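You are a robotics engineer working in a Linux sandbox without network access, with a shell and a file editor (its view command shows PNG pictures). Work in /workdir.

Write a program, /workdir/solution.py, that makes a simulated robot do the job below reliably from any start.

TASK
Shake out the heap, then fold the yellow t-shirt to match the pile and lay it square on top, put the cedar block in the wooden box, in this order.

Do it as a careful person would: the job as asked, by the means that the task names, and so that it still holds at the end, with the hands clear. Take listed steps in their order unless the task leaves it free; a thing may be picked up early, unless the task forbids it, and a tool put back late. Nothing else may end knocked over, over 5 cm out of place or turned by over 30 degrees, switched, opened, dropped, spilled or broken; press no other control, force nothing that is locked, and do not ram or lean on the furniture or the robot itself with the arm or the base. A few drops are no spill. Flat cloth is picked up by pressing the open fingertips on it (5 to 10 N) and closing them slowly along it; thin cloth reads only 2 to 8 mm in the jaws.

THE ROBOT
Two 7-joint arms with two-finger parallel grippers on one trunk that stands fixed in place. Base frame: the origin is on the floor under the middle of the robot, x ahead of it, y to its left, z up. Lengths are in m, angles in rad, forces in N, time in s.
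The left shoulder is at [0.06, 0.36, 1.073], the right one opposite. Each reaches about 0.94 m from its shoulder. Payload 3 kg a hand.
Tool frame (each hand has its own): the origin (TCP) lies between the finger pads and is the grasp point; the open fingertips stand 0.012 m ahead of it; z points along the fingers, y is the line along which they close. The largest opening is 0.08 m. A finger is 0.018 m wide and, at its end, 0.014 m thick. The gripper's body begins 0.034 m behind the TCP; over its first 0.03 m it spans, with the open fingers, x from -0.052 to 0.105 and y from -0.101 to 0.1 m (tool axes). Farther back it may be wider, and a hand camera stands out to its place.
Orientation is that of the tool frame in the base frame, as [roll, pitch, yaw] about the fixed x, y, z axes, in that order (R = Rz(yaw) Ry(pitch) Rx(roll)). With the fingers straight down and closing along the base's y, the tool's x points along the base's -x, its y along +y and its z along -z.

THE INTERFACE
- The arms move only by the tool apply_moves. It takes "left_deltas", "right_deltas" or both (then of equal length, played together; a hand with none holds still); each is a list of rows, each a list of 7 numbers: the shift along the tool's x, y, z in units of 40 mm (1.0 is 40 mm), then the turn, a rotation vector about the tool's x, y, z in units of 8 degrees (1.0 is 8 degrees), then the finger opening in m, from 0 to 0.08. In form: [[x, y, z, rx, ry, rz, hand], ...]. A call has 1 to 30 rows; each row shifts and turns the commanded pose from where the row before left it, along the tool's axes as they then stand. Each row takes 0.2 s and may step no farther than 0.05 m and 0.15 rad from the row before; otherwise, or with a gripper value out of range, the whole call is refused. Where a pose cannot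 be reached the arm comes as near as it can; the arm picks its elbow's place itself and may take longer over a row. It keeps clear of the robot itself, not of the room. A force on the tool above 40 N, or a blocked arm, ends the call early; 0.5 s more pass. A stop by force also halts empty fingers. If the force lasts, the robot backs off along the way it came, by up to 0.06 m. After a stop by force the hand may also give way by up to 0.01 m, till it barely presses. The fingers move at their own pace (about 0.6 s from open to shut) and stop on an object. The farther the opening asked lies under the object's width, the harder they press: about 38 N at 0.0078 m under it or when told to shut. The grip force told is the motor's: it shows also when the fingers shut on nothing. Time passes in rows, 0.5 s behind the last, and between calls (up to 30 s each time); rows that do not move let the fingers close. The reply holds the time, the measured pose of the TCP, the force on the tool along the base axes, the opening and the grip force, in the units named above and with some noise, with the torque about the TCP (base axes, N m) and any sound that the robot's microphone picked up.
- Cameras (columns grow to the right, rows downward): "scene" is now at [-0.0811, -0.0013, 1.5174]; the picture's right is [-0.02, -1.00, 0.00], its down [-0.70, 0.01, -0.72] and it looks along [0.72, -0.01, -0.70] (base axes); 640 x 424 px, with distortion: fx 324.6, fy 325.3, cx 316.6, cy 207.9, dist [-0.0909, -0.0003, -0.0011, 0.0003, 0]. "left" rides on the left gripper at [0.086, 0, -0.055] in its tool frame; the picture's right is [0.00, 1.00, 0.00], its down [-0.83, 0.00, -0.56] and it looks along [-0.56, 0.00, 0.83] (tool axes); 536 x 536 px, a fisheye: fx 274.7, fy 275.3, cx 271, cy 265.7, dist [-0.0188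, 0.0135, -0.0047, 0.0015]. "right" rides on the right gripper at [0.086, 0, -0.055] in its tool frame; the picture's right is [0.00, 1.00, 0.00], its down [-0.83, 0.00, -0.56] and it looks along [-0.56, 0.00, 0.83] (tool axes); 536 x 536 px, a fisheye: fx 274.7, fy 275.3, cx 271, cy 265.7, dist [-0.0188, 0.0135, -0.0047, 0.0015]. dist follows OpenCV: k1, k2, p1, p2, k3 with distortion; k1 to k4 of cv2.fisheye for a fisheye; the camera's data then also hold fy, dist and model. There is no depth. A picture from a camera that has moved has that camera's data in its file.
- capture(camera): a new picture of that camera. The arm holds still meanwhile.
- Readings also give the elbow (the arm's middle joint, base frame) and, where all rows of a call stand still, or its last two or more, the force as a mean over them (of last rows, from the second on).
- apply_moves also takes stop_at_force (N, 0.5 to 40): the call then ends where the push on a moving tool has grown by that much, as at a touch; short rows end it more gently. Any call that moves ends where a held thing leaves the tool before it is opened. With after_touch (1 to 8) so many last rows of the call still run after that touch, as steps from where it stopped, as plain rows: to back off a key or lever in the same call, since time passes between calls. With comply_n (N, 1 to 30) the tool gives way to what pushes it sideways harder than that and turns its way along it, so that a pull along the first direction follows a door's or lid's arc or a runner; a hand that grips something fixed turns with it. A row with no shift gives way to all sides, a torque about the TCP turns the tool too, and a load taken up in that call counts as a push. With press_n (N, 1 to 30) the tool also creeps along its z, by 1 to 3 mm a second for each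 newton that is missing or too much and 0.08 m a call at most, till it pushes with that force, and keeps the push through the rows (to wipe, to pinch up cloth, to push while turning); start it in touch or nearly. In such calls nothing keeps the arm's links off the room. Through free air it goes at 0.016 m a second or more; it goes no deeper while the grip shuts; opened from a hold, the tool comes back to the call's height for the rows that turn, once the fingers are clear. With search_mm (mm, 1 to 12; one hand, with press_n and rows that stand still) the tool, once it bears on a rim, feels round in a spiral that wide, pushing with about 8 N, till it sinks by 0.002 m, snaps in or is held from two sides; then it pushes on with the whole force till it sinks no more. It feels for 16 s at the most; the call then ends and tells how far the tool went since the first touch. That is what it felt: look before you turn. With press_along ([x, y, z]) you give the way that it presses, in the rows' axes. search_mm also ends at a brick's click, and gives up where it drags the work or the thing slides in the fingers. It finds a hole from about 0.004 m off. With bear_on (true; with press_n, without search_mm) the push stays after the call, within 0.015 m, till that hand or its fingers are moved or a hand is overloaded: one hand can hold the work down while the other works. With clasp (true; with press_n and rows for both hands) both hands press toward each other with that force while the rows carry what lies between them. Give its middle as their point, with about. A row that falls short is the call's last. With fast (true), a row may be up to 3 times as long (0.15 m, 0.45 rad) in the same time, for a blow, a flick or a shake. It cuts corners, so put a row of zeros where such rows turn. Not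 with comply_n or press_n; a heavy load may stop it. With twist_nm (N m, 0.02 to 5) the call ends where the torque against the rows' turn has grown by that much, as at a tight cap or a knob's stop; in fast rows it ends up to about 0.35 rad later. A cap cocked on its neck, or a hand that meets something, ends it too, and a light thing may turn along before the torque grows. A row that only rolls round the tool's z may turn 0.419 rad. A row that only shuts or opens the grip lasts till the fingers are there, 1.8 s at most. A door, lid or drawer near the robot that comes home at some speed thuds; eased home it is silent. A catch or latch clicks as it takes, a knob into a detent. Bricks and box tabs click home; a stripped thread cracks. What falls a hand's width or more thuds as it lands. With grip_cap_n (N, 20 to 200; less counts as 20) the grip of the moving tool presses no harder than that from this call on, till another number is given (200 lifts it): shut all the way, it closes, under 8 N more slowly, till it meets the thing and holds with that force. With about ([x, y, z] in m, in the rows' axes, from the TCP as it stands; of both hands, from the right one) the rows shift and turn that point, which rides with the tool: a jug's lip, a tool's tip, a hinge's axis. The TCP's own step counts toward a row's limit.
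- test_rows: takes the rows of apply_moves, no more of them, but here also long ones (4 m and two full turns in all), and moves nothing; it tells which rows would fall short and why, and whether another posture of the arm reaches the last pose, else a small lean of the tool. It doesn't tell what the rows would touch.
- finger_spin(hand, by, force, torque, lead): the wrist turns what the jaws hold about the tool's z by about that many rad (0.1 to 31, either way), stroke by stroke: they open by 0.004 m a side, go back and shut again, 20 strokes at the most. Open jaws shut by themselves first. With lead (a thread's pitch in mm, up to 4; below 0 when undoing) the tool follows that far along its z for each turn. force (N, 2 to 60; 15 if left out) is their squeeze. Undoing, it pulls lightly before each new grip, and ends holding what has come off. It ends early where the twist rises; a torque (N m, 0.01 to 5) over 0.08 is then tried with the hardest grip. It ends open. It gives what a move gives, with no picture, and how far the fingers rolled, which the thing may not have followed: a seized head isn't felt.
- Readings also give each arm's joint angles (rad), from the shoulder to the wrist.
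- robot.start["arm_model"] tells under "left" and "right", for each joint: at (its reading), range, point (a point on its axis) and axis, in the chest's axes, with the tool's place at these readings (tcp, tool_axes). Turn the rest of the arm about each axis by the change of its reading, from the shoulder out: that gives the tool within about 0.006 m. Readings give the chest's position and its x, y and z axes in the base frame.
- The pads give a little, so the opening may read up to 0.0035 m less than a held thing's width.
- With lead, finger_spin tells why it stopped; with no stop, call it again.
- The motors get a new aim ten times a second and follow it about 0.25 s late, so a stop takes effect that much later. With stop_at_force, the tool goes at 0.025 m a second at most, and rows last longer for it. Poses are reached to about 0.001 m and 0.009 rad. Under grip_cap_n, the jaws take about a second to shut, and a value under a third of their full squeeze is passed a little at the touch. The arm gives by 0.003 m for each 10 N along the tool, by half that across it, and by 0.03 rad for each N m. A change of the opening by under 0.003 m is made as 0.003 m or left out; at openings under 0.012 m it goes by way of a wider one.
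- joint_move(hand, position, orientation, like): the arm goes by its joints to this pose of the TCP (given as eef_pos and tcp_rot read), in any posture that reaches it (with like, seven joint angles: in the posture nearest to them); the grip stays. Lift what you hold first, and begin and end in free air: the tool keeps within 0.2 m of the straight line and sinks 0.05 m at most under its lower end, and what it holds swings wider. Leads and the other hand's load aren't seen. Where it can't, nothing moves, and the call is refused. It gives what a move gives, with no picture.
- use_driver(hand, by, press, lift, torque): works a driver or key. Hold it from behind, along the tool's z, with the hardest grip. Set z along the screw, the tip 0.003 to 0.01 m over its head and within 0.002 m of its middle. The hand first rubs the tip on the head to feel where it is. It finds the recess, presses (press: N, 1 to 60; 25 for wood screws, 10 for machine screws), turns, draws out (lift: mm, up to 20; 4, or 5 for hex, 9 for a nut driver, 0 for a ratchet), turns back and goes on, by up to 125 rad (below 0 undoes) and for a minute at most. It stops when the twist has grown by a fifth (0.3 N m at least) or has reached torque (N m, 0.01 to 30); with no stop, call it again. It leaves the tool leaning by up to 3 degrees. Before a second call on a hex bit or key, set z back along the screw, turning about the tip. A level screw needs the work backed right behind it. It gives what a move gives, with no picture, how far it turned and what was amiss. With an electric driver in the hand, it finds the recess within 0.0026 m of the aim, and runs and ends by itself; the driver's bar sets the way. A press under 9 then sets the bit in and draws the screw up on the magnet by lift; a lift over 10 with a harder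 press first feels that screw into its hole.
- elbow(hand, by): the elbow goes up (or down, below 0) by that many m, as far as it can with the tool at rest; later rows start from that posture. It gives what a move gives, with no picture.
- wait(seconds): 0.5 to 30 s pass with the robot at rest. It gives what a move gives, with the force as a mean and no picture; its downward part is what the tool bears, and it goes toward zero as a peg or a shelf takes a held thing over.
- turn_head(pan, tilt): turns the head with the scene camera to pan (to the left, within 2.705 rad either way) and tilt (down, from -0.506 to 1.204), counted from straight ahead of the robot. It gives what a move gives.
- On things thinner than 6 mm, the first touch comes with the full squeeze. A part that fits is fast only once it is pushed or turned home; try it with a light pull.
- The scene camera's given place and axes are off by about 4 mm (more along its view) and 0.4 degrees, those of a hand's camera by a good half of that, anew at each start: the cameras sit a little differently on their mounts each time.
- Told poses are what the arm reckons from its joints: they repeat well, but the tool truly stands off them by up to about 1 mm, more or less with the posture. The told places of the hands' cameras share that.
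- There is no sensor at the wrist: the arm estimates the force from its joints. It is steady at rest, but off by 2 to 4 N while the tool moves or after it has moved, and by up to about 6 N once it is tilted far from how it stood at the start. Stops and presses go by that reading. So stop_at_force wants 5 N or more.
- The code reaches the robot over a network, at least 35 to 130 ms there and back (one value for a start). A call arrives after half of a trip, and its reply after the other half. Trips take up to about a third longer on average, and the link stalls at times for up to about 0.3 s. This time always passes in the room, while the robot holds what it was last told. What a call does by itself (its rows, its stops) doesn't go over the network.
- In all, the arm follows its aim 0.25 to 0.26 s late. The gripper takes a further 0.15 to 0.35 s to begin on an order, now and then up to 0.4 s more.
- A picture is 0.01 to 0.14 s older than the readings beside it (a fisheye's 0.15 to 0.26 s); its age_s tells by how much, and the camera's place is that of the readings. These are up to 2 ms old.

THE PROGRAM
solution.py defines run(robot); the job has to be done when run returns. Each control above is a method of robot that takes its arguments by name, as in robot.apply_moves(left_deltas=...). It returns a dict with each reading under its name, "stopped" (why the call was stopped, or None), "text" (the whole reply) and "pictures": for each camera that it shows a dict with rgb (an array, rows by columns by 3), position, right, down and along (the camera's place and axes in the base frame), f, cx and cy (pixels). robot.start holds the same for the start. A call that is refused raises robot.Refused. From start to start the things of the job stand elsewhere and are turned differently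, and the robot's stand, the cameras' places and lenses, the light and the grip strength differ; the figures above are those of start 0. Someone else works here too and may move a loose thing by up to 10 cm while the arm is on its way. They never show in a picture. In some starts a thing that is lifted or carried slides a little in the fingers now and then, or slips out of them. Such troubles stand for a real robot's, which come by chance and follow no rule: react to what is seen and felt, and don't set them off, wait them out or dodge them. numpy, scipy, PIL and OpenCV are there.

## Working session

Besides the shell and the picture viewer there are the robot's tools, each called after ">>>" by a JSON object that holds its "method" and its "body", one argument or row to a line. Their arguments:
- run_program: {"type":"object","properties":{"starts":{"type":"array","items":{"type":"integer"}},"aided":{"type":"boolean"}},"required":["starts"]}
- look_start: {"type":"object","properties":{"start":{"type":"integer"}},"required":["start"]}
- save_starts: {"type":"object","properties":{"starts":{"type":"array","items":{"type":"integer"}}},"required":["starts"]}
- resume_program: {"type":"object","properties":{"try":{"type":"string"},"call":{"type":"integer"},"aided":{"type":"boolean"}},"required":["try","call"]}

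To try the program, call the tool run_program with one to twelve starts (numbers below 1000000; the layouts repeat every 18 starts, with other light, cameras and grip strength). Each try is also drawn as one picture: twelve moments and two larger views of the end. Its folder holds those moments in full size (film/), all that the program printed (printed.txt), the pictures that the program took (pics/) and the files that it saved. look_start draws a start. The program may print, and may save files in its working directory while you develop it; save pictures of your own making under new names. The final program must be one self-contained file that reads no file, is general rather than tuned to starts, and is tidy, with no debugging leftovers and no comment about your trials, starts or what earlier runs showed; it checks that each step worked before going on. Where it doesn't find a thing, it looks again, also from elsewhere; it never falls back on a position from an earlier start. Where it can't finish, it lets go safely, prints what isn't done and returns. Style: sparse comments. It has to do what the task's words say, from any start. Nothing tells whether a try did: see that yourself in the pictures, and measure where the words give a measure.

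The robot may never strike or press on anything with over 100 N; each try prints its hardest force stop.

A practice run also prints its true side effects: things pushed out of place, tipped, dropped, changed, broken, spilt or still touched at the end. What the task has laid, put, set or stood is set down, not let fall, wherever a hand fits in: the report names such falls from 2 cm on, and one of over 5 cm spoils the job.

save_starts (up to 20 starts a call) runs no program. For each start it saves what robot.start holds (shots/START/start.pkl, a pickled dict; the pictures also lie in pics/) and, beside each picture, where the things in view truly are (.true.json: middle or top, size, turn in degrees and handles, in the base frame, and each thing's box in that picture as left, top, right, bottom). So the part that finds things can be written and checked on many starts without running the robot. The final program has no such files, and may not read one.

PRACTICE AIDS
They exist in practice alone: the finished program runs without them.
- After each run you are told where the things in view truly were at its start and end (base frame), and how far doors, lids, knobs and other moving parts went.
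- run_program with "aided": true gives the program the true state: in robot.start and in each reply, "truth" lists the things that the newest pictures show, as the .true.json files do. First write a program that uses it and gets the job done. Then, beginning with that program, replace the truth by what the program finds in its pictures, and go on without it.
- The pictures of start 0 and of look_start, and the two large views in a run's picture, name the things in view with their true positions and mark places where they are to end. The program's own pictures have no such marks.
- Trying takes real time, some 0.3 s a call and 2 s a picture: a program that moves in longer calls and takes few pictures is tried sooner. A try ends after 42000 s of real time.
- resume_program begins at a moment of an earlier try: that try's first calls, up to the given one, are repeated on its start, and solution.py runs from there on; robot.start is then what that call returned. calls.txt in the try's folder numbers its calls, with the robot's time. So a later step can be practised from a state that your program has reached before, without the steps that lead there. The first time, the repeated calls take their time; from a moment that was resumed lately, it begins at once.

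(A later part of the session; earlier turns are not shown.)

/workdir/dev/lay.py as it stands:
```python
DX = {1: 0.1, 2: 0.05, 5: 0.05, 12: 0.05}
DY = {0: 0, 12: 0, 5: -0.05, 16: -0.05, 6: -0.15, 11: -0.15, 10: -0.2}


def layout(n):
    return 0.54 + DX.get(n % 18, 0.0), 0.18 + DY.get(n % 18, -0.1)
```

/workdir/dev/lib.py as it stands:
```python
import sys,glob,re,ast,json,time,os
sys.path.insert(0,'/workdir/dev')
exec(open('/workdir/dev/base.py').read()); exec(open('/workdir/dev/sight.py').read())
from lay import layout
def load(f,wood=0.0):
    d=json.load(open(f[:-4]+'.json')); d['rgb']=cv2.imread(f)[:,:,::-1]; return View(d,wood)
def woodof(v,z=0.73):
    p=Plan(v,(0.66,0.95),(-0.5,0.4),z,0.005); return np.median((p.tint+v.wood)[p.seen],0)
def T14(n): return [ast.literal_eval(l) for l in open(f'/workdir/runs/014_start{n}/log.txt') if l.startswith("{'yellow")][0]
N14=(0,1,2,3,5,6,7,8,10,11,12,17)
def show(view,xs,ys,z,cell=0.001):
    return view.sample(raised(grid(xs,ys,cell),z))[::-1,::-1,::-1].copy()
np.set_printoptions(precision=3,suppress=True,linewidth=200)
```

```bash
cd /workdir; cat dev/sight.py
```

```text
def grid(xs, ys, cell):
    return np.stack(np.meshgrid(np.arange(*xs, cell), np.arange(*ys, cell), indexing="ij"), -1)


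def raised(xy, z):
    return np.concatenate([xy, np.full(np.shape(xy)[:-1] + (1,), z)], -1)


def around(centre, radius):
    return (centre[0] - radius, centre[0] + radius), (centre[1] - radius, centre[1] + radius)


def parts(mask):
    """The connected parts of a mask, largest first."""
    labels, _ = ndimage.label(mask)
    for k in np.argsort(-np.bincount(labels.ravel(), minlength=2)[1:]):
        yield labels == k + 1


def largest(mask):
    return next(parts(mask))


def convex(mask):
    hull = np.zeros(mask.shape, np.uint8)
    if mask.any():
        cv2.fillConvexPoly(hull, cv2.convexHull(cv2.findNonZero(mask.astype(np.uint8))), 1)
    return hull > 0


# Colours, by their tint relative to that of the table top.
def yellow(a, b):
    return (b < -0.22) & (a > -0.14)


def orange(a, b):
    return (a < -0.3) & (b < -0.1)


def shirt(a, b):
    return yellow(a, b) | orange(a, b)


def green(a, b):
    return (a > 0.085) & (b > 0.02) & (b < 0.3)


def pink(a, b):
    return (a < -0.02) & (b - a > 0.25) & (b > 0.12)


def cedar(a, b):
    """Red, but not the print on the yellow shirt."""
    return (a < -0.14) & (b < 0.08) & (b > -0.38) & ~convex(largest(ndimage.binary_opening(yellow(a, b))))


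class Plan:
    """A picture seen from straight above, on a level plane."""

    def __init__(self, view, xs, ys, z, cell=0.002):
        self.cell, self.origin, self.xy = cell, vec(xs[0], ys[0]), grid(xs, ys, cell)
        points = raised(self.xy, z)
        self.light = np.log(view.sample(points).astype(np.float32).mean(-1) + 4.0)
        self.tint = view.sample(points, view.tint) - view.wood
        self.seen = view.sees(points)

    def masks(self, colour):
        mask = ndimage.binary_opening(colour(*np.moveaxis(self.tint, -1, 0)) & self.seen)
        return map(ndimage.binary_fill_holes, parts(mask))

    def mask(self, colour):
        return next(self.masks(colour))

    def at(self, image, points):
        index = (np.asarray(points, float) - self.origin) / self.cell
        return ndimage.map_coordinates(image.astype(np.float32), np.moveaxis(index, -1, 0), order=1)

    def area(self, mask):
        return mask.sum() * self.cell**2


def table_height(views, xs, ys):
    """The level at which two pictures agree best."""
    def agreement(z, cell):
        a, b = (Plan(view, xs, ys, z, cell) for view in views)
        both = ndimage.binary_erosion(a.seen & b.seen, iterations=4)
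        u, v = (np.tanh((p.light - cv2.GaussianBlur(p.light, (0, 0), 3)) / 0.02)[both] for p in (a, b))
        return u @ v / (np.linalg.norm(u) * np.linalg.norm(v) + 1e-9)

    z = max(np.arange(0.6, 0.9, 0.003), key=lambda z: agreement(z, 0.004))
    return max(np.arange(z - 0.004, z + 0.004, 0.001), key=lambda z: agreement(z, 0.002))


def table_edge(view, z, ys):
    """The x of the near edge: the strongest step that runs all along the table."""
    plan = Plan(view, (0.4, 0.8), ys, z)
    image = np.dstack([plan.light, 2 * plan.tint])
    step = np.linalg.norm(ndimage.uniform_filter1d(image[4:] - image[:-4], 15, axis=1), axis=-1)
    return plan.xy[2 + np.argmax(np.percentile(step, 35, axis=1)), 0, 0]


def frame(angle):
    return np.array([toward(angle), toward(angle + 90)])


class Patch:
    """The rectangle round some points: its middle, the turn of its axes and its size along them."""

    def __init__(self, points, angle=None):
        def extent(angle):
            return np.percentile(points @ frame(angle).T, [1.5, 98.5], axis=0)

        if angle is None:
            angle = min(np.arange(-45.0, 45.0, 0.5), key=lambda a: np.prod(np.diff(extent(a), axis=0)))
        low, high = extent(angle)
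        self.points, self.angle, self.axes = points, angle, frame(angle)
        self.middle, self.size = (low + high) / 2 @ self.axes, (high - low) / 0.97

    def point(self, ahead, left):
        return self.middle + vec(ahead, left) @ self.axes

    def local(self, points):
        return (points - self.middle) @ self.axes.T


def find_patch(view, colour, xs, ys, z, areas, oblong=1.0):
    """The largest patch of that colour that is seen whole and has the right size and shape."""
    plan = Plan(view, xs, ys, z)
    for mask in plan.masks(colour):
        if plan.area(mask) < areas[0]:
            break
        if plan.area(mask) < areas[1] and plan.seen[ndimage.binary_dilation(mask)].all():
            patch = Patch(plan.xy[mask])
            if patch.size.max() >= oblong * patch.size.min():
                return patch
    return None


def pile_top(views, pile, table):
    """Two pictures agree on the outline half a shirt's thickness under the top."""
    def overlap(z):
        a, b = (Plan(view, *around(pile.middle, 0.2), z, 0.003).mask(green) for view in views)
        return (a & b).sum() / max((a | b).sum(), 1)

    return max(table + np.arange(0.01, 0.12, 0.002), key=overlap) + 0.011


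def find_box(view, pile, z):
    """The rim shows as four thin light lines round the pile."""
    plan = Plan(view, *around(pile.middle, 0.32), z)
    reach, along = np.arange(0.0, 0.14, 0.001), np.linspace(-0.09, 0.09, 30)

    def wall(angle, k):
        out, side = frame(angle + 90 * k)
        offsets = pile.size[k % 2] / 2 + reach - 0.004
        line = pile.middle + offsets[:, None, None] * out + along[:, None] * side
        inner, rim, outer = (plan.at(plan.light, line + d * out) for d in (-0.006, 0.0, 0.006))
        ridge = np.median(2 * rim - inner - outer - abs(inner - outer) / 2, axis=1)
        return ridge.max(), offsets[np.argmax(ridge)]

    walls = {a: np.array([wall(a, k) for k in range(4)]) for a in pile.angle + np.arange(-10.0, 10.1, 1.0)}
    angle = max(walls, key=lambda a: walls[a][:, 0].sum())
    far, left, near, right = walls[angle][:, 1]
    return Patch(pile.middle + grid((-near, far), (-right, left), 0.002).reshape(-1, 2) @ frame(angle), angle)


def find_cuff(plan, mask):
    """The squarest sleeve end on the outline: score, middle of its edge and heading into the cloth."""
    depth = ndimage.distance_transform_edt(mask) - ndimage.distance_transform_edt(~mask)
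    side = np.clip(depth * plan.cell / 0.004, -1, 1) * plan.seen
    rim = plan.xy[mask & ~ndimage.binary_erosion(mask)]
    best = (-1.0, None, None)
    for half in (0.038, 0.042, 0.046):
        def border(margin):
            front = [(-margin, w) for w in np.linspace(-half - margin, half + margin, 11)]
            return np.array(front + [(d, s * (half + margin)) for d in (0.008, 0.016, 0.024) for s in (-1, 1)])

        for angle in np.arange(-180.0, 180.0, 4.0):
            inside, outside = (plan.at(side, rim[:, None] + border(m) @ frame(angle)).mean(1) for m in (-0.005, 0.005))
            score = (inside - outside) / 2
            if len(score) and score.max() > best[0]:
                best = (score.max(), rim[np.argmax(score)], angle)
    return best


def hanging_body(views, top, floor):
    """The points below top that all the pictures show as yellow."""
    xy = grid(*around(top, 0.16), 0.005)
    points = np.stack([raised(xy, z) for z in np.arange(floor, top[2] - 0.05, 0.005)])
    body = np.ones(points.shape[:3], bool)
    for view in views:
        mask = ndimage.binary_opening(yellow(*np.moveaxis(view.tint - view.wood, -1, 0)))
        body[body] = view.sees(points[body])
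        u, v = np.round(view.project(points[body])).astype(int).T
        body[body] = mask[v, u]
    return points[largest(body)]


def hanging_tip(body, way):
    """A place to hold, on the low tip that lies farthest along way."""
    low = body[body[:, 2] < np.percentile(body[:, 2], 0.2) + 0.04]
    tip = low[np.argmax(low[:, :2] @ way * 0.5 - low[:, 2])]
    near = body[(np.linalg.norm(body[:, :2] - tip[:2], axis=1) < 0.03) & (abs(body[:, 2] - tip[2]) < 0.03)]
    return vec(*near[:, :2].mean(0), near[:, 2].min() + 0.027)


def curtain(view, top, across=90.0):
    """How far the shirt hangs below top, its width near the bottom and the area of print that shows."""
    plane = grid((-0.3, 0.3), (-0.55, 0.02), 0.004)
    points = top + plane @ np.array([raised(toward(across), 0.0), UP])
    a, b = np.moveaxis(view.sample(points, view.tint) - view.wood, -1, 0)
    cloth = ndimage.binary_fill_holes(largest(ndimage.binary_opening(yellow(a, b) & view.sees(points))))
    widths = cloth.sum(0) * 0.004
    low = int(np.argmax(widths > 0.02))
    front = ndimage.binary_opening(convex(cloth) & orange(a, b))
    return -plane[0, low, 1], widths[min(low + 14, len(widths) - 1)], front.sum() * 0.004**2
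```

```bash
cd /workdir; cat dev/tops.py dev/sum.sh; ls runs/019_start26 runs/019_start26/film
```

```text
# usage: tops.py out cols pattern... ; top views round the yellow patch
import sys
exec(open('/workdir/dev/lib.py').read())
out,cols,z,res=sys.argv[1],int(sys.argv[2]),float(sys.argv[3]),float(sys.argv[4]); ims=[]
for pat in sys.argv[5:]:
    for f in sorted(glob.glob(pat)):
        d=json.load(open(f[:-4]+'.json')); v=load(f,np.array(d.get('wood',0.0)))
        p=Plan(v,(0.5,1.1),(-0.7,0.5),z,0.004); m=p.mask(shirt)
        if m.sum()<10: continue
        c=(p.xy[m].min(0)+p.xy[m].max(0))/2
        hx,hy=float(os.environ.get('HX',0.15)),float(os.environ.get('HY',0.25))
        im=show(v,(c[0]-hx,c[0]+hx-1e-6),(c[1]-hy,c[1]+hy-1e-6),z,res)
        lab=f.split('/')[1]+' '+f.split('/')[-1][:4]
        cv2.putText(im,lab,(3,12),0,0.42,(0,0,0),3); cv2.putText(im,lab,(3,12),0,0.42,(255,255,255),1)
        ims.append(im)
h=min(i.shape[0] for i in ims); w=min(i.shape[1] for i in ims); ims=[i[:h,:w] for i in ims]
while len(ims)%cols: ims.append(0*ims[0])
cv2.imwrite('pics/'+out+'.png',np.vstack([np.hstack(ims[i:i+cols]) for i in range(0,len(ims),cols)]))
#!/bin/bash
cd /workdir; for d in runs/$1_start*; do echo "== ${d##*start}: $(grep -v '^  #' $d/log.txt | grep -vE '^(pile|survey|cuff|touched|block|end|pressed|tip)' | sed -E 's/ real=[0-9]+ t=[0-9.]+//; s/ (l|r) p=\[[^]]*\] w=0\.0([0-9]{2})([0-9]) F=\[[^]]*\]( e=[0-9.]+)?/ \2.\3/g; s/ stop= None//; s/ (80|79)\.[0-9]//; s/hem \{.*\} ([0-9.]{5}).*/hem \1/; s/ near [0-9.]+//; s/ left [-0-9.]+//; s/ +/ /g; s/ 0\./ ./g' | tr '\n' '|')"; done
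runs/019_start26:
calls.txt
film
film.png
log.txt
pics
printed.txt
solution.py
v_01_survey_scene.json
v_01_survey_scene.png
v_02_survey_left.json
v_02_survey_left.png
v_03_survey_right.json
v_03_survey_right.png
v_04_pick_up_left.json
v_04_pick_up_left.png
v_05_hang_scene.json
v_05_hang_scene.png
v_06_hang_right.json
v_06_hang_right.png
v_07_stretch_out_scene.json
v_07_stretch_out_scene.png
v_08_pinch_hem_left.json
v_08_pinch_hem_left.png
v_09_fold_in_half_scene.json
v_09_fold_in_half_scene.png
v_10_fold_in_half_scene.json
v_10_fold_in_half_scene.png
v_11_body_left.json
v_11_body_left.png
v_12_body_left.json
v_12_body_left.png
v_13_pinch_fold_right.json
v_13_pinch_fold_right.png
v_14_on_pile_right.json
v_14_on_pile_right.png
v_15_square_up_left.json
v_15_square_up_left.png
v_16_find_block_right.json
v_16_find_block_right.png
v_17_find_block_right.json
v_17_find_block_right.png
v_18_find_block_right.json
v_18_find_block_right.png

runs/019_start26/film:
00_0s.png
01_8s.png
02_25s.png
03_36s.png
04_42s.png
05_54s.png
06_62s.png
07_79s.png
08_92s.png
09_104s.png
10_125s.png
11_133s.png
```

```bash
cd /workdir; HX=0.16 HY=0.16 python3 dev/tops.py a 4 0.79 0.0009 'runs/019_start*/v_*on_pile_right.png'; HX=0.15 HY=0.2 python3 dev/tops.py b 4 0.74 0.001 'runs/019_start*/v_*pinch_fold_right.png'; ls runs/019_start*/v_*body_left.png | wc -l; dev/sum.sh 019
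```

```text
24
== 19: pinched 02.6|hang yaw -81 print .0026|took tip 02.6 03.6|curtain .286 .304 .0000|hem .304|pinched 03.6 03.3|hh .410 .352 .0045|body len .218 width .318 out -0.358 .052|pinched 06.6|body len .222 width .218 out -0.222 .066|fold .059|pinched 08.6|placed [ .006 .011 -0.006 .001] [0.217 .199] -2.0|
== 20: pinched 04.6|hang yaw -99 print .0038|took tip 04.2 04.6|curtain .270 .304 .0000|hem .310|pinched 03.6 03.4|hh .402 .332 .0043|body len .218 width .324 out -0.362 .052|pinched 07.9|body len .221 width .222 out -0.232 .054|fold .067|pinched 07.2|placed [-0.006 .001 -0.002 -0.005] [0.206 .179] .0|
== 22: pinched 03.6|hang yaw -99 print .0000|hang yaw -4 print .0000|took tip 02.5 00.0|hang yaw -4 print .0000|hang yaw 84 print .0000|took tip 02.4 03.7|curtain .290 .304 .0000|hem .309|pinched 03.4 03.4|hh .422 .308 .0044|body len .220 width .322 out -0.392 .050|pinched 04.6|body len .220 width .228 out -0.240 .054|fold .075|pinched 06.8|placed [-0. .002 -0.006 -0.002] [0.21 .183] -4.0|
== 23: pinched 03.9|hang yaw -93 print .0000|hang yaw 2 print .0000|took tip 03.5 00.0|hang yaw 2 print .0000|hang yaw 90 print .0000|took tip 03.5 03.9|curtain .294 .304 .0000|hem .306|pinched 03.5 03.5|hh .434 .300 .0046|body len .206 width .320 out -0.362 .048|pinched 08.6|body len .210 width .214 out -0.222 .054|fold .057|pinched 07.4|placed [ .009 .012 -0.017 -0.012] [0.211 .188] -3.5|placed [ .006 .007 -0.014 -0.008] [0.211 .189] -4.5|
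== 24: pinched 04.1|hang yaw -102 print .0044|took tip 03.7 03.1|curtain .278 .308 .0000|hem .310|pinched 03.4 03.4|hh .422 .248 .0045|body len .214 width .322 out -0.360 .052|pinched 08.8|body len .212 width .218 out -0.220 .062|fold .055|pinched 07.5|placed [-0.005 .014 -0.014 .001] [0.199 .202] .0|
== 25: pinched 04.0|hang yaw -99 print .0000|hang yaw -4 print .0000|took tip 03.0 02.0|curtain .338 .296 .0000|hem .308|pinched 03.5 03.5|hh .390 .332 .0040|body len .212 width .326 out -0.370 .056|pinched 07.0|body len .212 width .228 out -0.234 .062|fold .071|pinched 07.3|placed [-0.009 .009 -0.007 -0.016] [0.202 .179] .5|placed [-0.009 .004 -0.006 -0.009] [0.204 .18 ] -0.5|
== 26: pinched 04.4|hang yaw -81 print .0042|took tip 04.4 02.9|curtain .282 .308 .0000|hem .310|pinched 03.6 03.2|hh .414 .328 .0045|body len .218 width .324 out -0.412 .054|pinched 04.3|body len .222 width .230 out -0.250 .062|fold .081|pinched 04.9|placed [-0.004 -0.002 -0.004 .01 ] [0.203 .188] 2.0|
== 28: pinched 03.2|hang yaw -81 print .0032|took tip 03.1 03.2|curtain .266 .300 .0000|hem .308|pinched 03.2 03.4|hh .394 .288 .0041|body len .220 width .320 out -0.370 .038|pinched 06.8|body len .220 width .216 out -0.222 .044|fold .056|pinched 08.3|placed [-0.003 .021 -0.008 -0.005] [0.203 .203] -3.0|placed [-0.003 .013 -0.007 .004] [0.205 .203] -2.0|
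== 29: pinched 04.0|hang yaw -102 print .0000|hang yaw -7 print .0000|took tip 03.4 02.0|curtain .238 .320 .0040|hang yaw -7 print .0004|hang yaw 80 print .0001|took tip 03.1 33.8|curtain .262 .300 .0000|hem .312|pinched 03.6 03.4|hh .398 .356 .0042|body len .216 width .320 out -0.354 .050|pinched 08.3|body len .216 width .220 out -0.226 .058|fold .063|pinched 08.1|placed [-0.002 .008 -0.009 -0.004] [0.21 .191] -1.0|
== 30: pinched 03.1|hang yaw -81 print .0028|took tip 03.1 03.7|curtain .298 .304 .0000|hem .308|pinched 03.1 03.3|hh .398 .332 .0042|body len .224 width .320 out -0.348 .058|pinched 06.4|body len .224 width .219 out -0.230 .056|fold .065|pinched 06.4|placed [-0. -0.004 -0.001 .002] [0.212 .181] -3.0|
== 32: pinched 03.7|hang yaw -99 print .0044|took tip 03.4 02.6|curtain .290 .304 .0000|hem .308|pinched 03.3 03.4|hh .426 .244 .0047|body len .214 width .320 out -0.350 .058|pinched 08.2|body len .213 width .220 out -0.226 .068|fold .061|pinched 06.8|placed [ . .008 -0.014 .002] [0.2 .192] 1.0|
== 35: pinched 04.0|hang yaw -99 print .0035|took tip 03.8 02.4|curtain .302 .308 .0000|hem .310|pinched 03.5 03.8|hh .398 .304 .0040|body len .220 width .325 out -0.398 .040|pinched 06.7|body len .222 width .227 out -0.235 .049|fold .070|pinched 08.6|placed [ .006 .005 -0.013 -0.009] [0.209 .178] -1.5|
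```

View /workdir/pics/a.png

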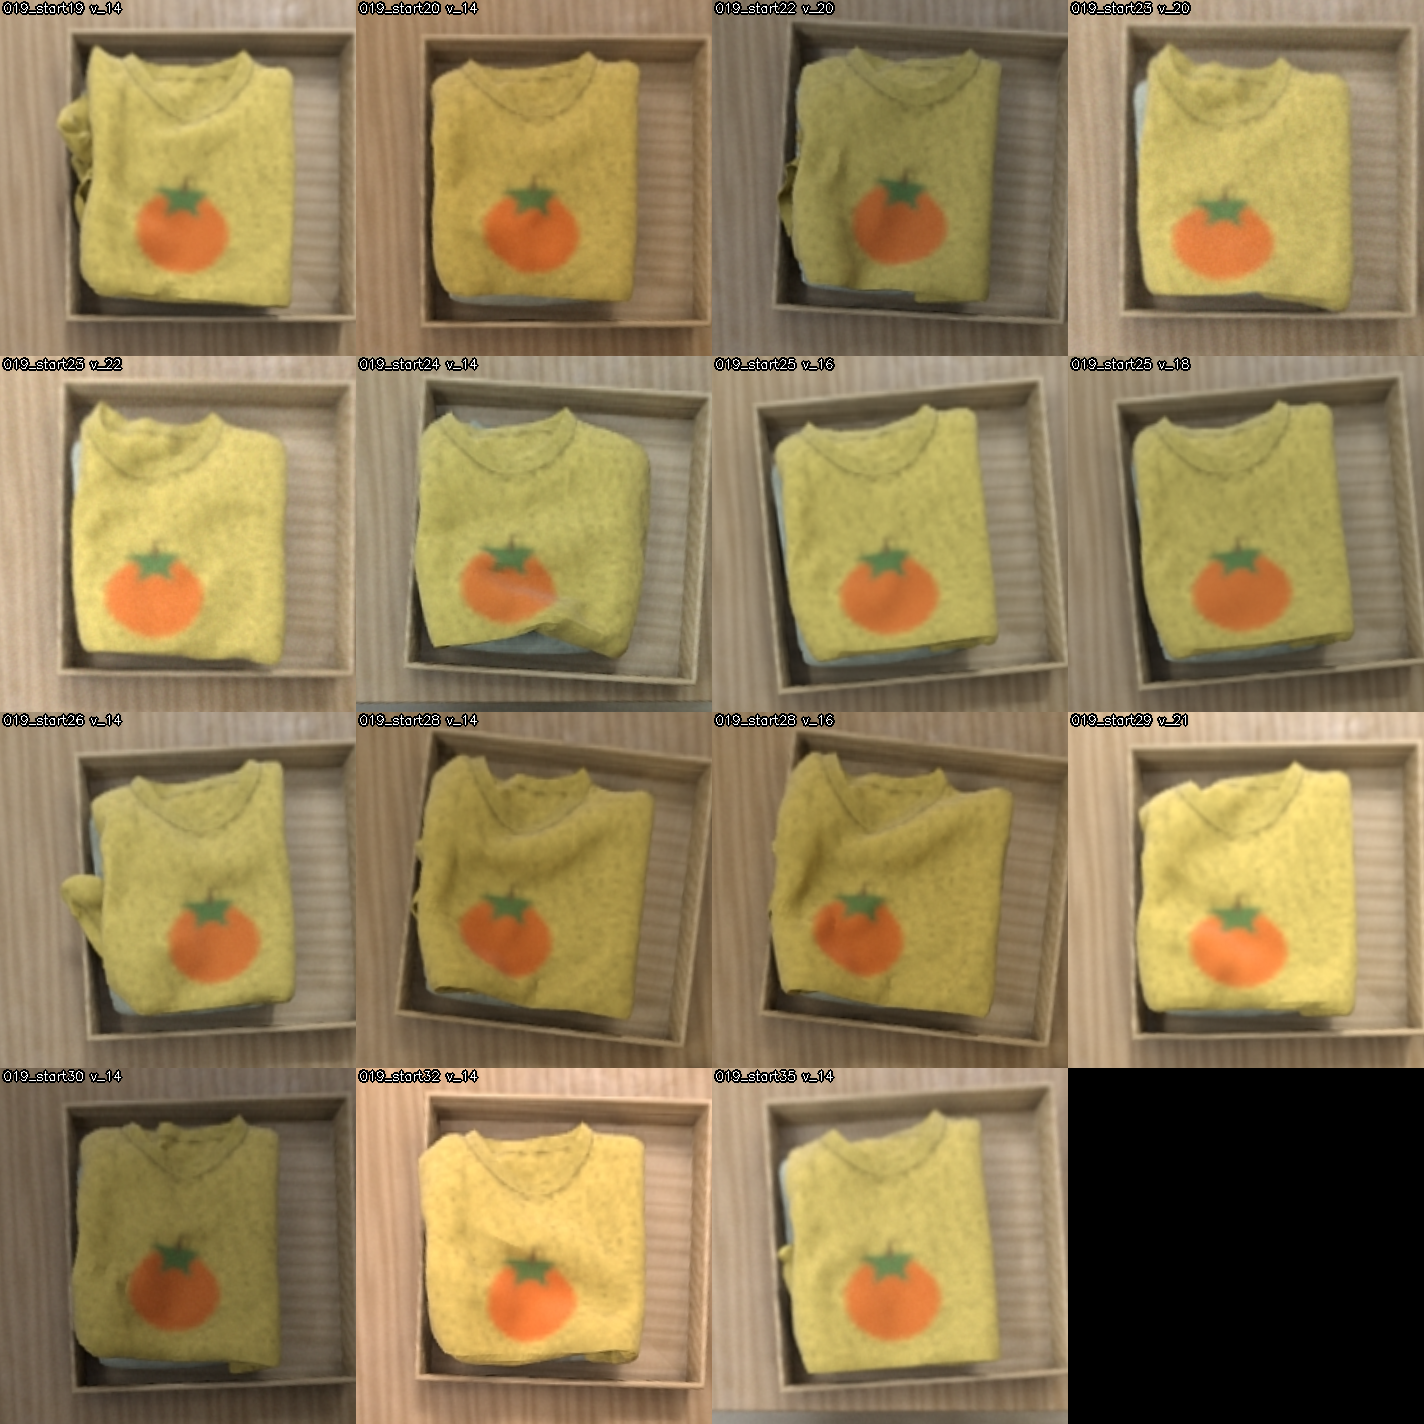

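```bash
cd /workdir; f=""; for s in 19 22 26 35 20 23 24 28; do f="$f $(ls runs/019_start$s/v_*body_left.png | tr '\n' ' ')"; done; HX=0.13 HY=0.22 python3 dev/tops.py b 4 0.738 0.0011 $f
```

```text
(no output)
```

View /workdir/pics/b.png

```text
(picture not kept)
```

```bash
cd /workdir; cat dev/lib.py dev/mont.py; python3 - <<'E'
import cv2,glob,numpy as np
ims=[]
for f in sorted(glob.glob('runs/019_start*/v_*square_up_left.png')):
    im=cv2.imread(f); ims.append(cv2.putText(cv2.resize(im,(400,400)),f.split('/')[1],(5,20),0,0.6,(255,255,255),1))
cv2.imwrite('pics/c.png',np.vstack([np.hstack(ims[i:i+4]) for i in (0,)]))
E
```

```text
import sys,glob,re,ast,json,time,os
sys.path.insert(0,'/workdir/dev')
exec(open('/workdir/dev/base.py').read()); exec(open('/workdir/dev/sight.py').read())
from lay import layout
def load(f,wood=0.0):
    d=json.load(open(f[:-4]+'.json')); d['rgb']=cv2.imread(f)[:,:,::-1]; return View(d,wood)
def woodof(v,z=0.73):
    p=Plan(v,(0.66,0.95),(-0.5,0.4),z,0.005); return np.median((p.tint+v.wood)[p.seen],0)
def T14(n): return [ast.literal_eval(l) for l in open(f'/workdir/runs/014_start{n}/log.txt') if l.startswith("{'yellow")][0]
N14=(0,1,2,3,5,6,7,8,10,11,12,17)
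def show(view,xs,ys,z,cell=0.001):
    return view.sample(raised(grid(xs,ys,cell),z))[::-1,::-1,::-1].copy()
np.set_printoptions(precision=3,suppress=True,linewidth=200)
import sys,glob,cv2,numpy as np
# usage: mont.py out cols scale file...   (file[@x0,y0,x1,y1])
out,cols,h=sys.argv[1],int(sys.argv[2]),int(sys.argv[3]); ims=[]
for a in sys.argv[4:]:
    pat,*crop=a.split('@')
    for f in sorted(glob.glob(pat)):
        im=cv2.imread(f)
        if crop:
            x0,y0,x1,y1=map(int,crop[0].split(',')); im=im[y0:y1,x0:x1]
        im=cv2.resize(im,(int(im.shape[1]*h/im.shape[0]),h),interpolation=cv2.INTER_CUBIC if h>im.shape[0] else cv2.INTER_AREA)
        p=f.split('/'); lab=(p[1] if len(p)>2 else '')+' '+p[-1][:-4]
        cv2.putText(im,lab,(3,12),0,0.42,(0,0,0),3); cv2.putText(im,lab,(3,12),0,0.42,(255,255,255),1)
        ims.append(im)
rows=[np.hstack(ims[i:i+cols]) for i in range(0,len(ims),cols)]
W=max(r.shape[1] for r in rows)
cv2.imwrite('pics/'+out+'.png',np.vstack([np.pad(r,((0,0),(0,W-r.shape[1]),(0,0))) for r in rows]))
```

View /workdir/pics/c.png

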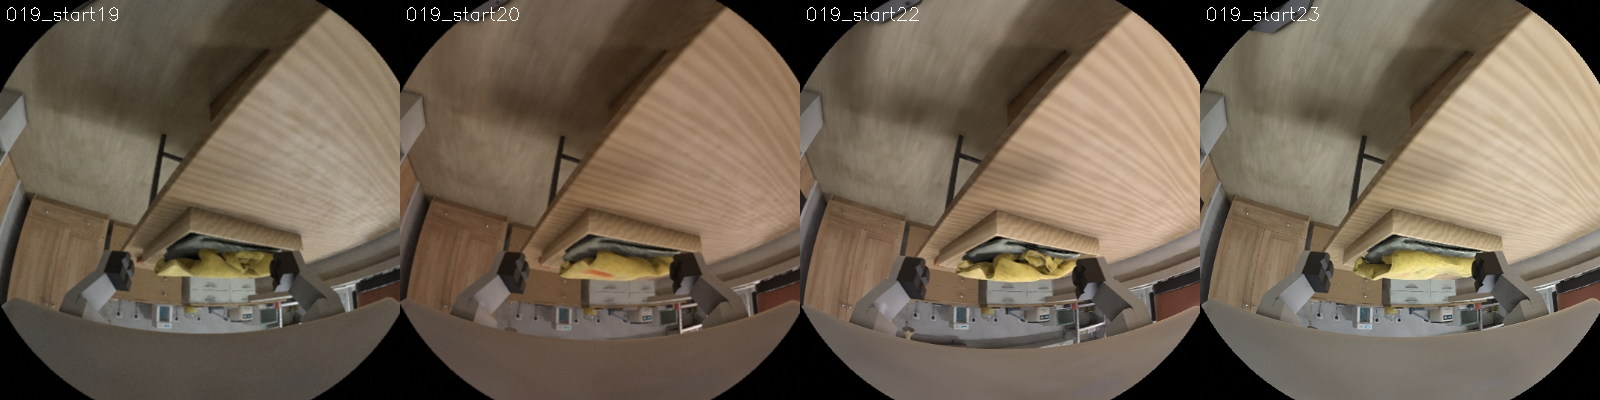

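```bash
cd /workdir; cat > dev/side.py <<'E'
import cv2,glob,sys,numpy as np
ims=[]
for f in sorted(glob.glob('runs/%s_start*/v_*square_up_left.png'%sys.argv[1])):
    im=cv2.imread(f)[270:400,180:420][::-1,::-1]
    ims.append(cv2.putText(cv2.resize(im,None,fx=2.2,fy=2.2,interpolation=cv2.INTER_CUBIC),f.split('/')[1],(5,20),0,0.6,(255,255,255),1))
while len(ims)%3: ims.append(0*ims[0])
cv2.imwrite('pics/c.png',np.vstack([np.hstack(ims[i:i+3]) for i in range(0,len(ims),3)]))
E
python3 dev/side.py 019; cat dev/p3.py | head -60
```

```text
def release(A, hands=HANDS, jaw=0.03):
    A.go({**{h: Pose(jaw=jaw) for h in hands}, "rows": 3})


def over(A, edge, y, height=0.28):
    A.go({h: Pose(A.pos(h) + 0.07 * UP) for h in HANDS if A.pos(h)[2] < 0.9},
         {"left": Pose(vec(edge + 0.1, y, TZ + height), 0.0, NO, 0.08), "right": Pose(vec(edge + 0.03, y - 0.33, 0.95), 45.0, NO, 0.08)}, step=0.09, fast=True)


def flaps(A, pts, y0):
    x = np.percentile(pts[:, 0], 1) + 0.10
    band = pts[abs(pts[:, 0] - x) < 0.015]
    u = {h: np.max(SIDE[h] * (band[:, 1] - y0)) - 0.012 for h in HANDS}
    pinch(A, {h: Pose(vec(x, y0 + SIDE[h] * u[h]), 90.0, NO if h == "left" else 12 * toward(-90), 0.03) for h in HANDS})
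    for h in HANDS:
        s, end = SIDE[h], 0.245 - u[h]
        tip = 0.0 if h == "left" else 45.0
        legs = [(u[h] - 0.01, 0.04, 0.2), (0.15, 0.068, 0.4), (0.115, 0.076, 0.6), (0.085, 0.066, 0.8), (end, 0.04, 1.0)]
        A.go(*[{h: Pose(vec(x, y0 + s * a, TZ + z), lean=vec(0, s * tip * k))} for a, z, k in legs], step=0.035)
        release(A, [h], 0.02)
        if tip:
            A.go({h: Pose(A.pos(h) + vec(0, -s * 0.03, 0.02))})
        if h == "left":
            A.go({h: Pose(A.pos(h) + 0.06 * UP)}, {h: Pose(vec(x - 0.05, y0 + 0.22, 1.0), 30.0)}, step=0.09, fast=True)


def run(robot):
    A = Arms(robot)
    edge, yc = layout(start_no())
    pile = dict(centre=[0.732, -0.227, 0.766], yaw=-86.0)
    y0 = 0.112
    half, y, x = np.linalg.norm(A.pos("left") - A.pos("right")) / 2, (A.pos("left") + A.pos("right"))[1] / 2, edge + 0.045
    A.go(pair(x - 0.145, y, TZ + 0.09, half), pair(x - 0.045, y, TZ + 0.165, half), pair(x + 0.025, y, TZ + 0.155, half), pair(x + 0.155, y, TZ + 0.028, half), step=0.04)
    release(A)
    over(A, edge, y0)
    pts = outline(A, "5half", edge, yc)
    flaps(A, pts, y0)
    over(A, edge, y0)
    pts = outline(A, "7two", edge, yc)
    shot(A, "7two")
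    x0 = np.percentile(pts[:, 0], 1)
    y = np.mean(np.percentile(pts[pts[:, 0] < x0 + 0.06][:, 1], [2, 98]))
    A.go({"left": Pose(vec(0.62, 0.42, 0.95), -90.0, 60 * toward(-90)), "right": Pose(vec(edge + 0.03, y - 0.1, 0.9), -68.0)}, step=0.09, fast=True)
    pinch(A, {"right": Pose(vec(x0 + 0.012, y), -86.0, vec(8, 0), 0.05)}, z=TZ + 0.004)
    P = A.pos("right")
    A.go({"right": Pose(P + vec(0.015, 0, 0.05))}, {"right": Pose(P + vec(0.07, 0, 0.14), lean=NO)}, {"right": Pose(P + vec(0.17, 0, 0.22))})
    shot(A, "8lift", ("scene", "left"))
    c, way = np.array(pile["centre"]), vec(*toward(pile["yaw"] + 90), 0)
    top = vec(c[0], c[1], 0.777)
    A.go({"right": Pose(P + vec(0.17, -0.05, 0.30), -40.0)},
         {"right": Pose(top + 0.115 * way + 0.26 * UP, -86.0 + 180 + pile["yaw"] + 90, NO), "left": Pose(vec(0.70, 0.15, 0.98))})
    shot(A, "9over", ("scene", "left"))
    A.go({"right": Pose(top + 0.10 * way + 0.228 * UP)}, {"right": Pose(top + 0.0 * way + 0.16 * UP, lean=15 * way[:2])}, step=0.03)
    shot(A, "9mid", ("left",))
    A.go({"right": Pose(top - 0.07 * way + 0.085 * UP, lean=30 * way[:2])}, {"right": Pose(top - 0.10 * way + 0.03 * UP, lean=42 * way[:2])}, step=0.03)
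    shot(A, "9down", ("left",))
    release(A, ["right"])
    A.go({"right": Pose(A.pos("right") + vec(-0.04, 0, 0.04))}, {"right": Pose(top + vec(-0.04, 0, 0.25), 0.0, NO, 0.08), "left": Pose(vec(0.6, 0.3, 1.0))}, step=0.09, fast=True)
```

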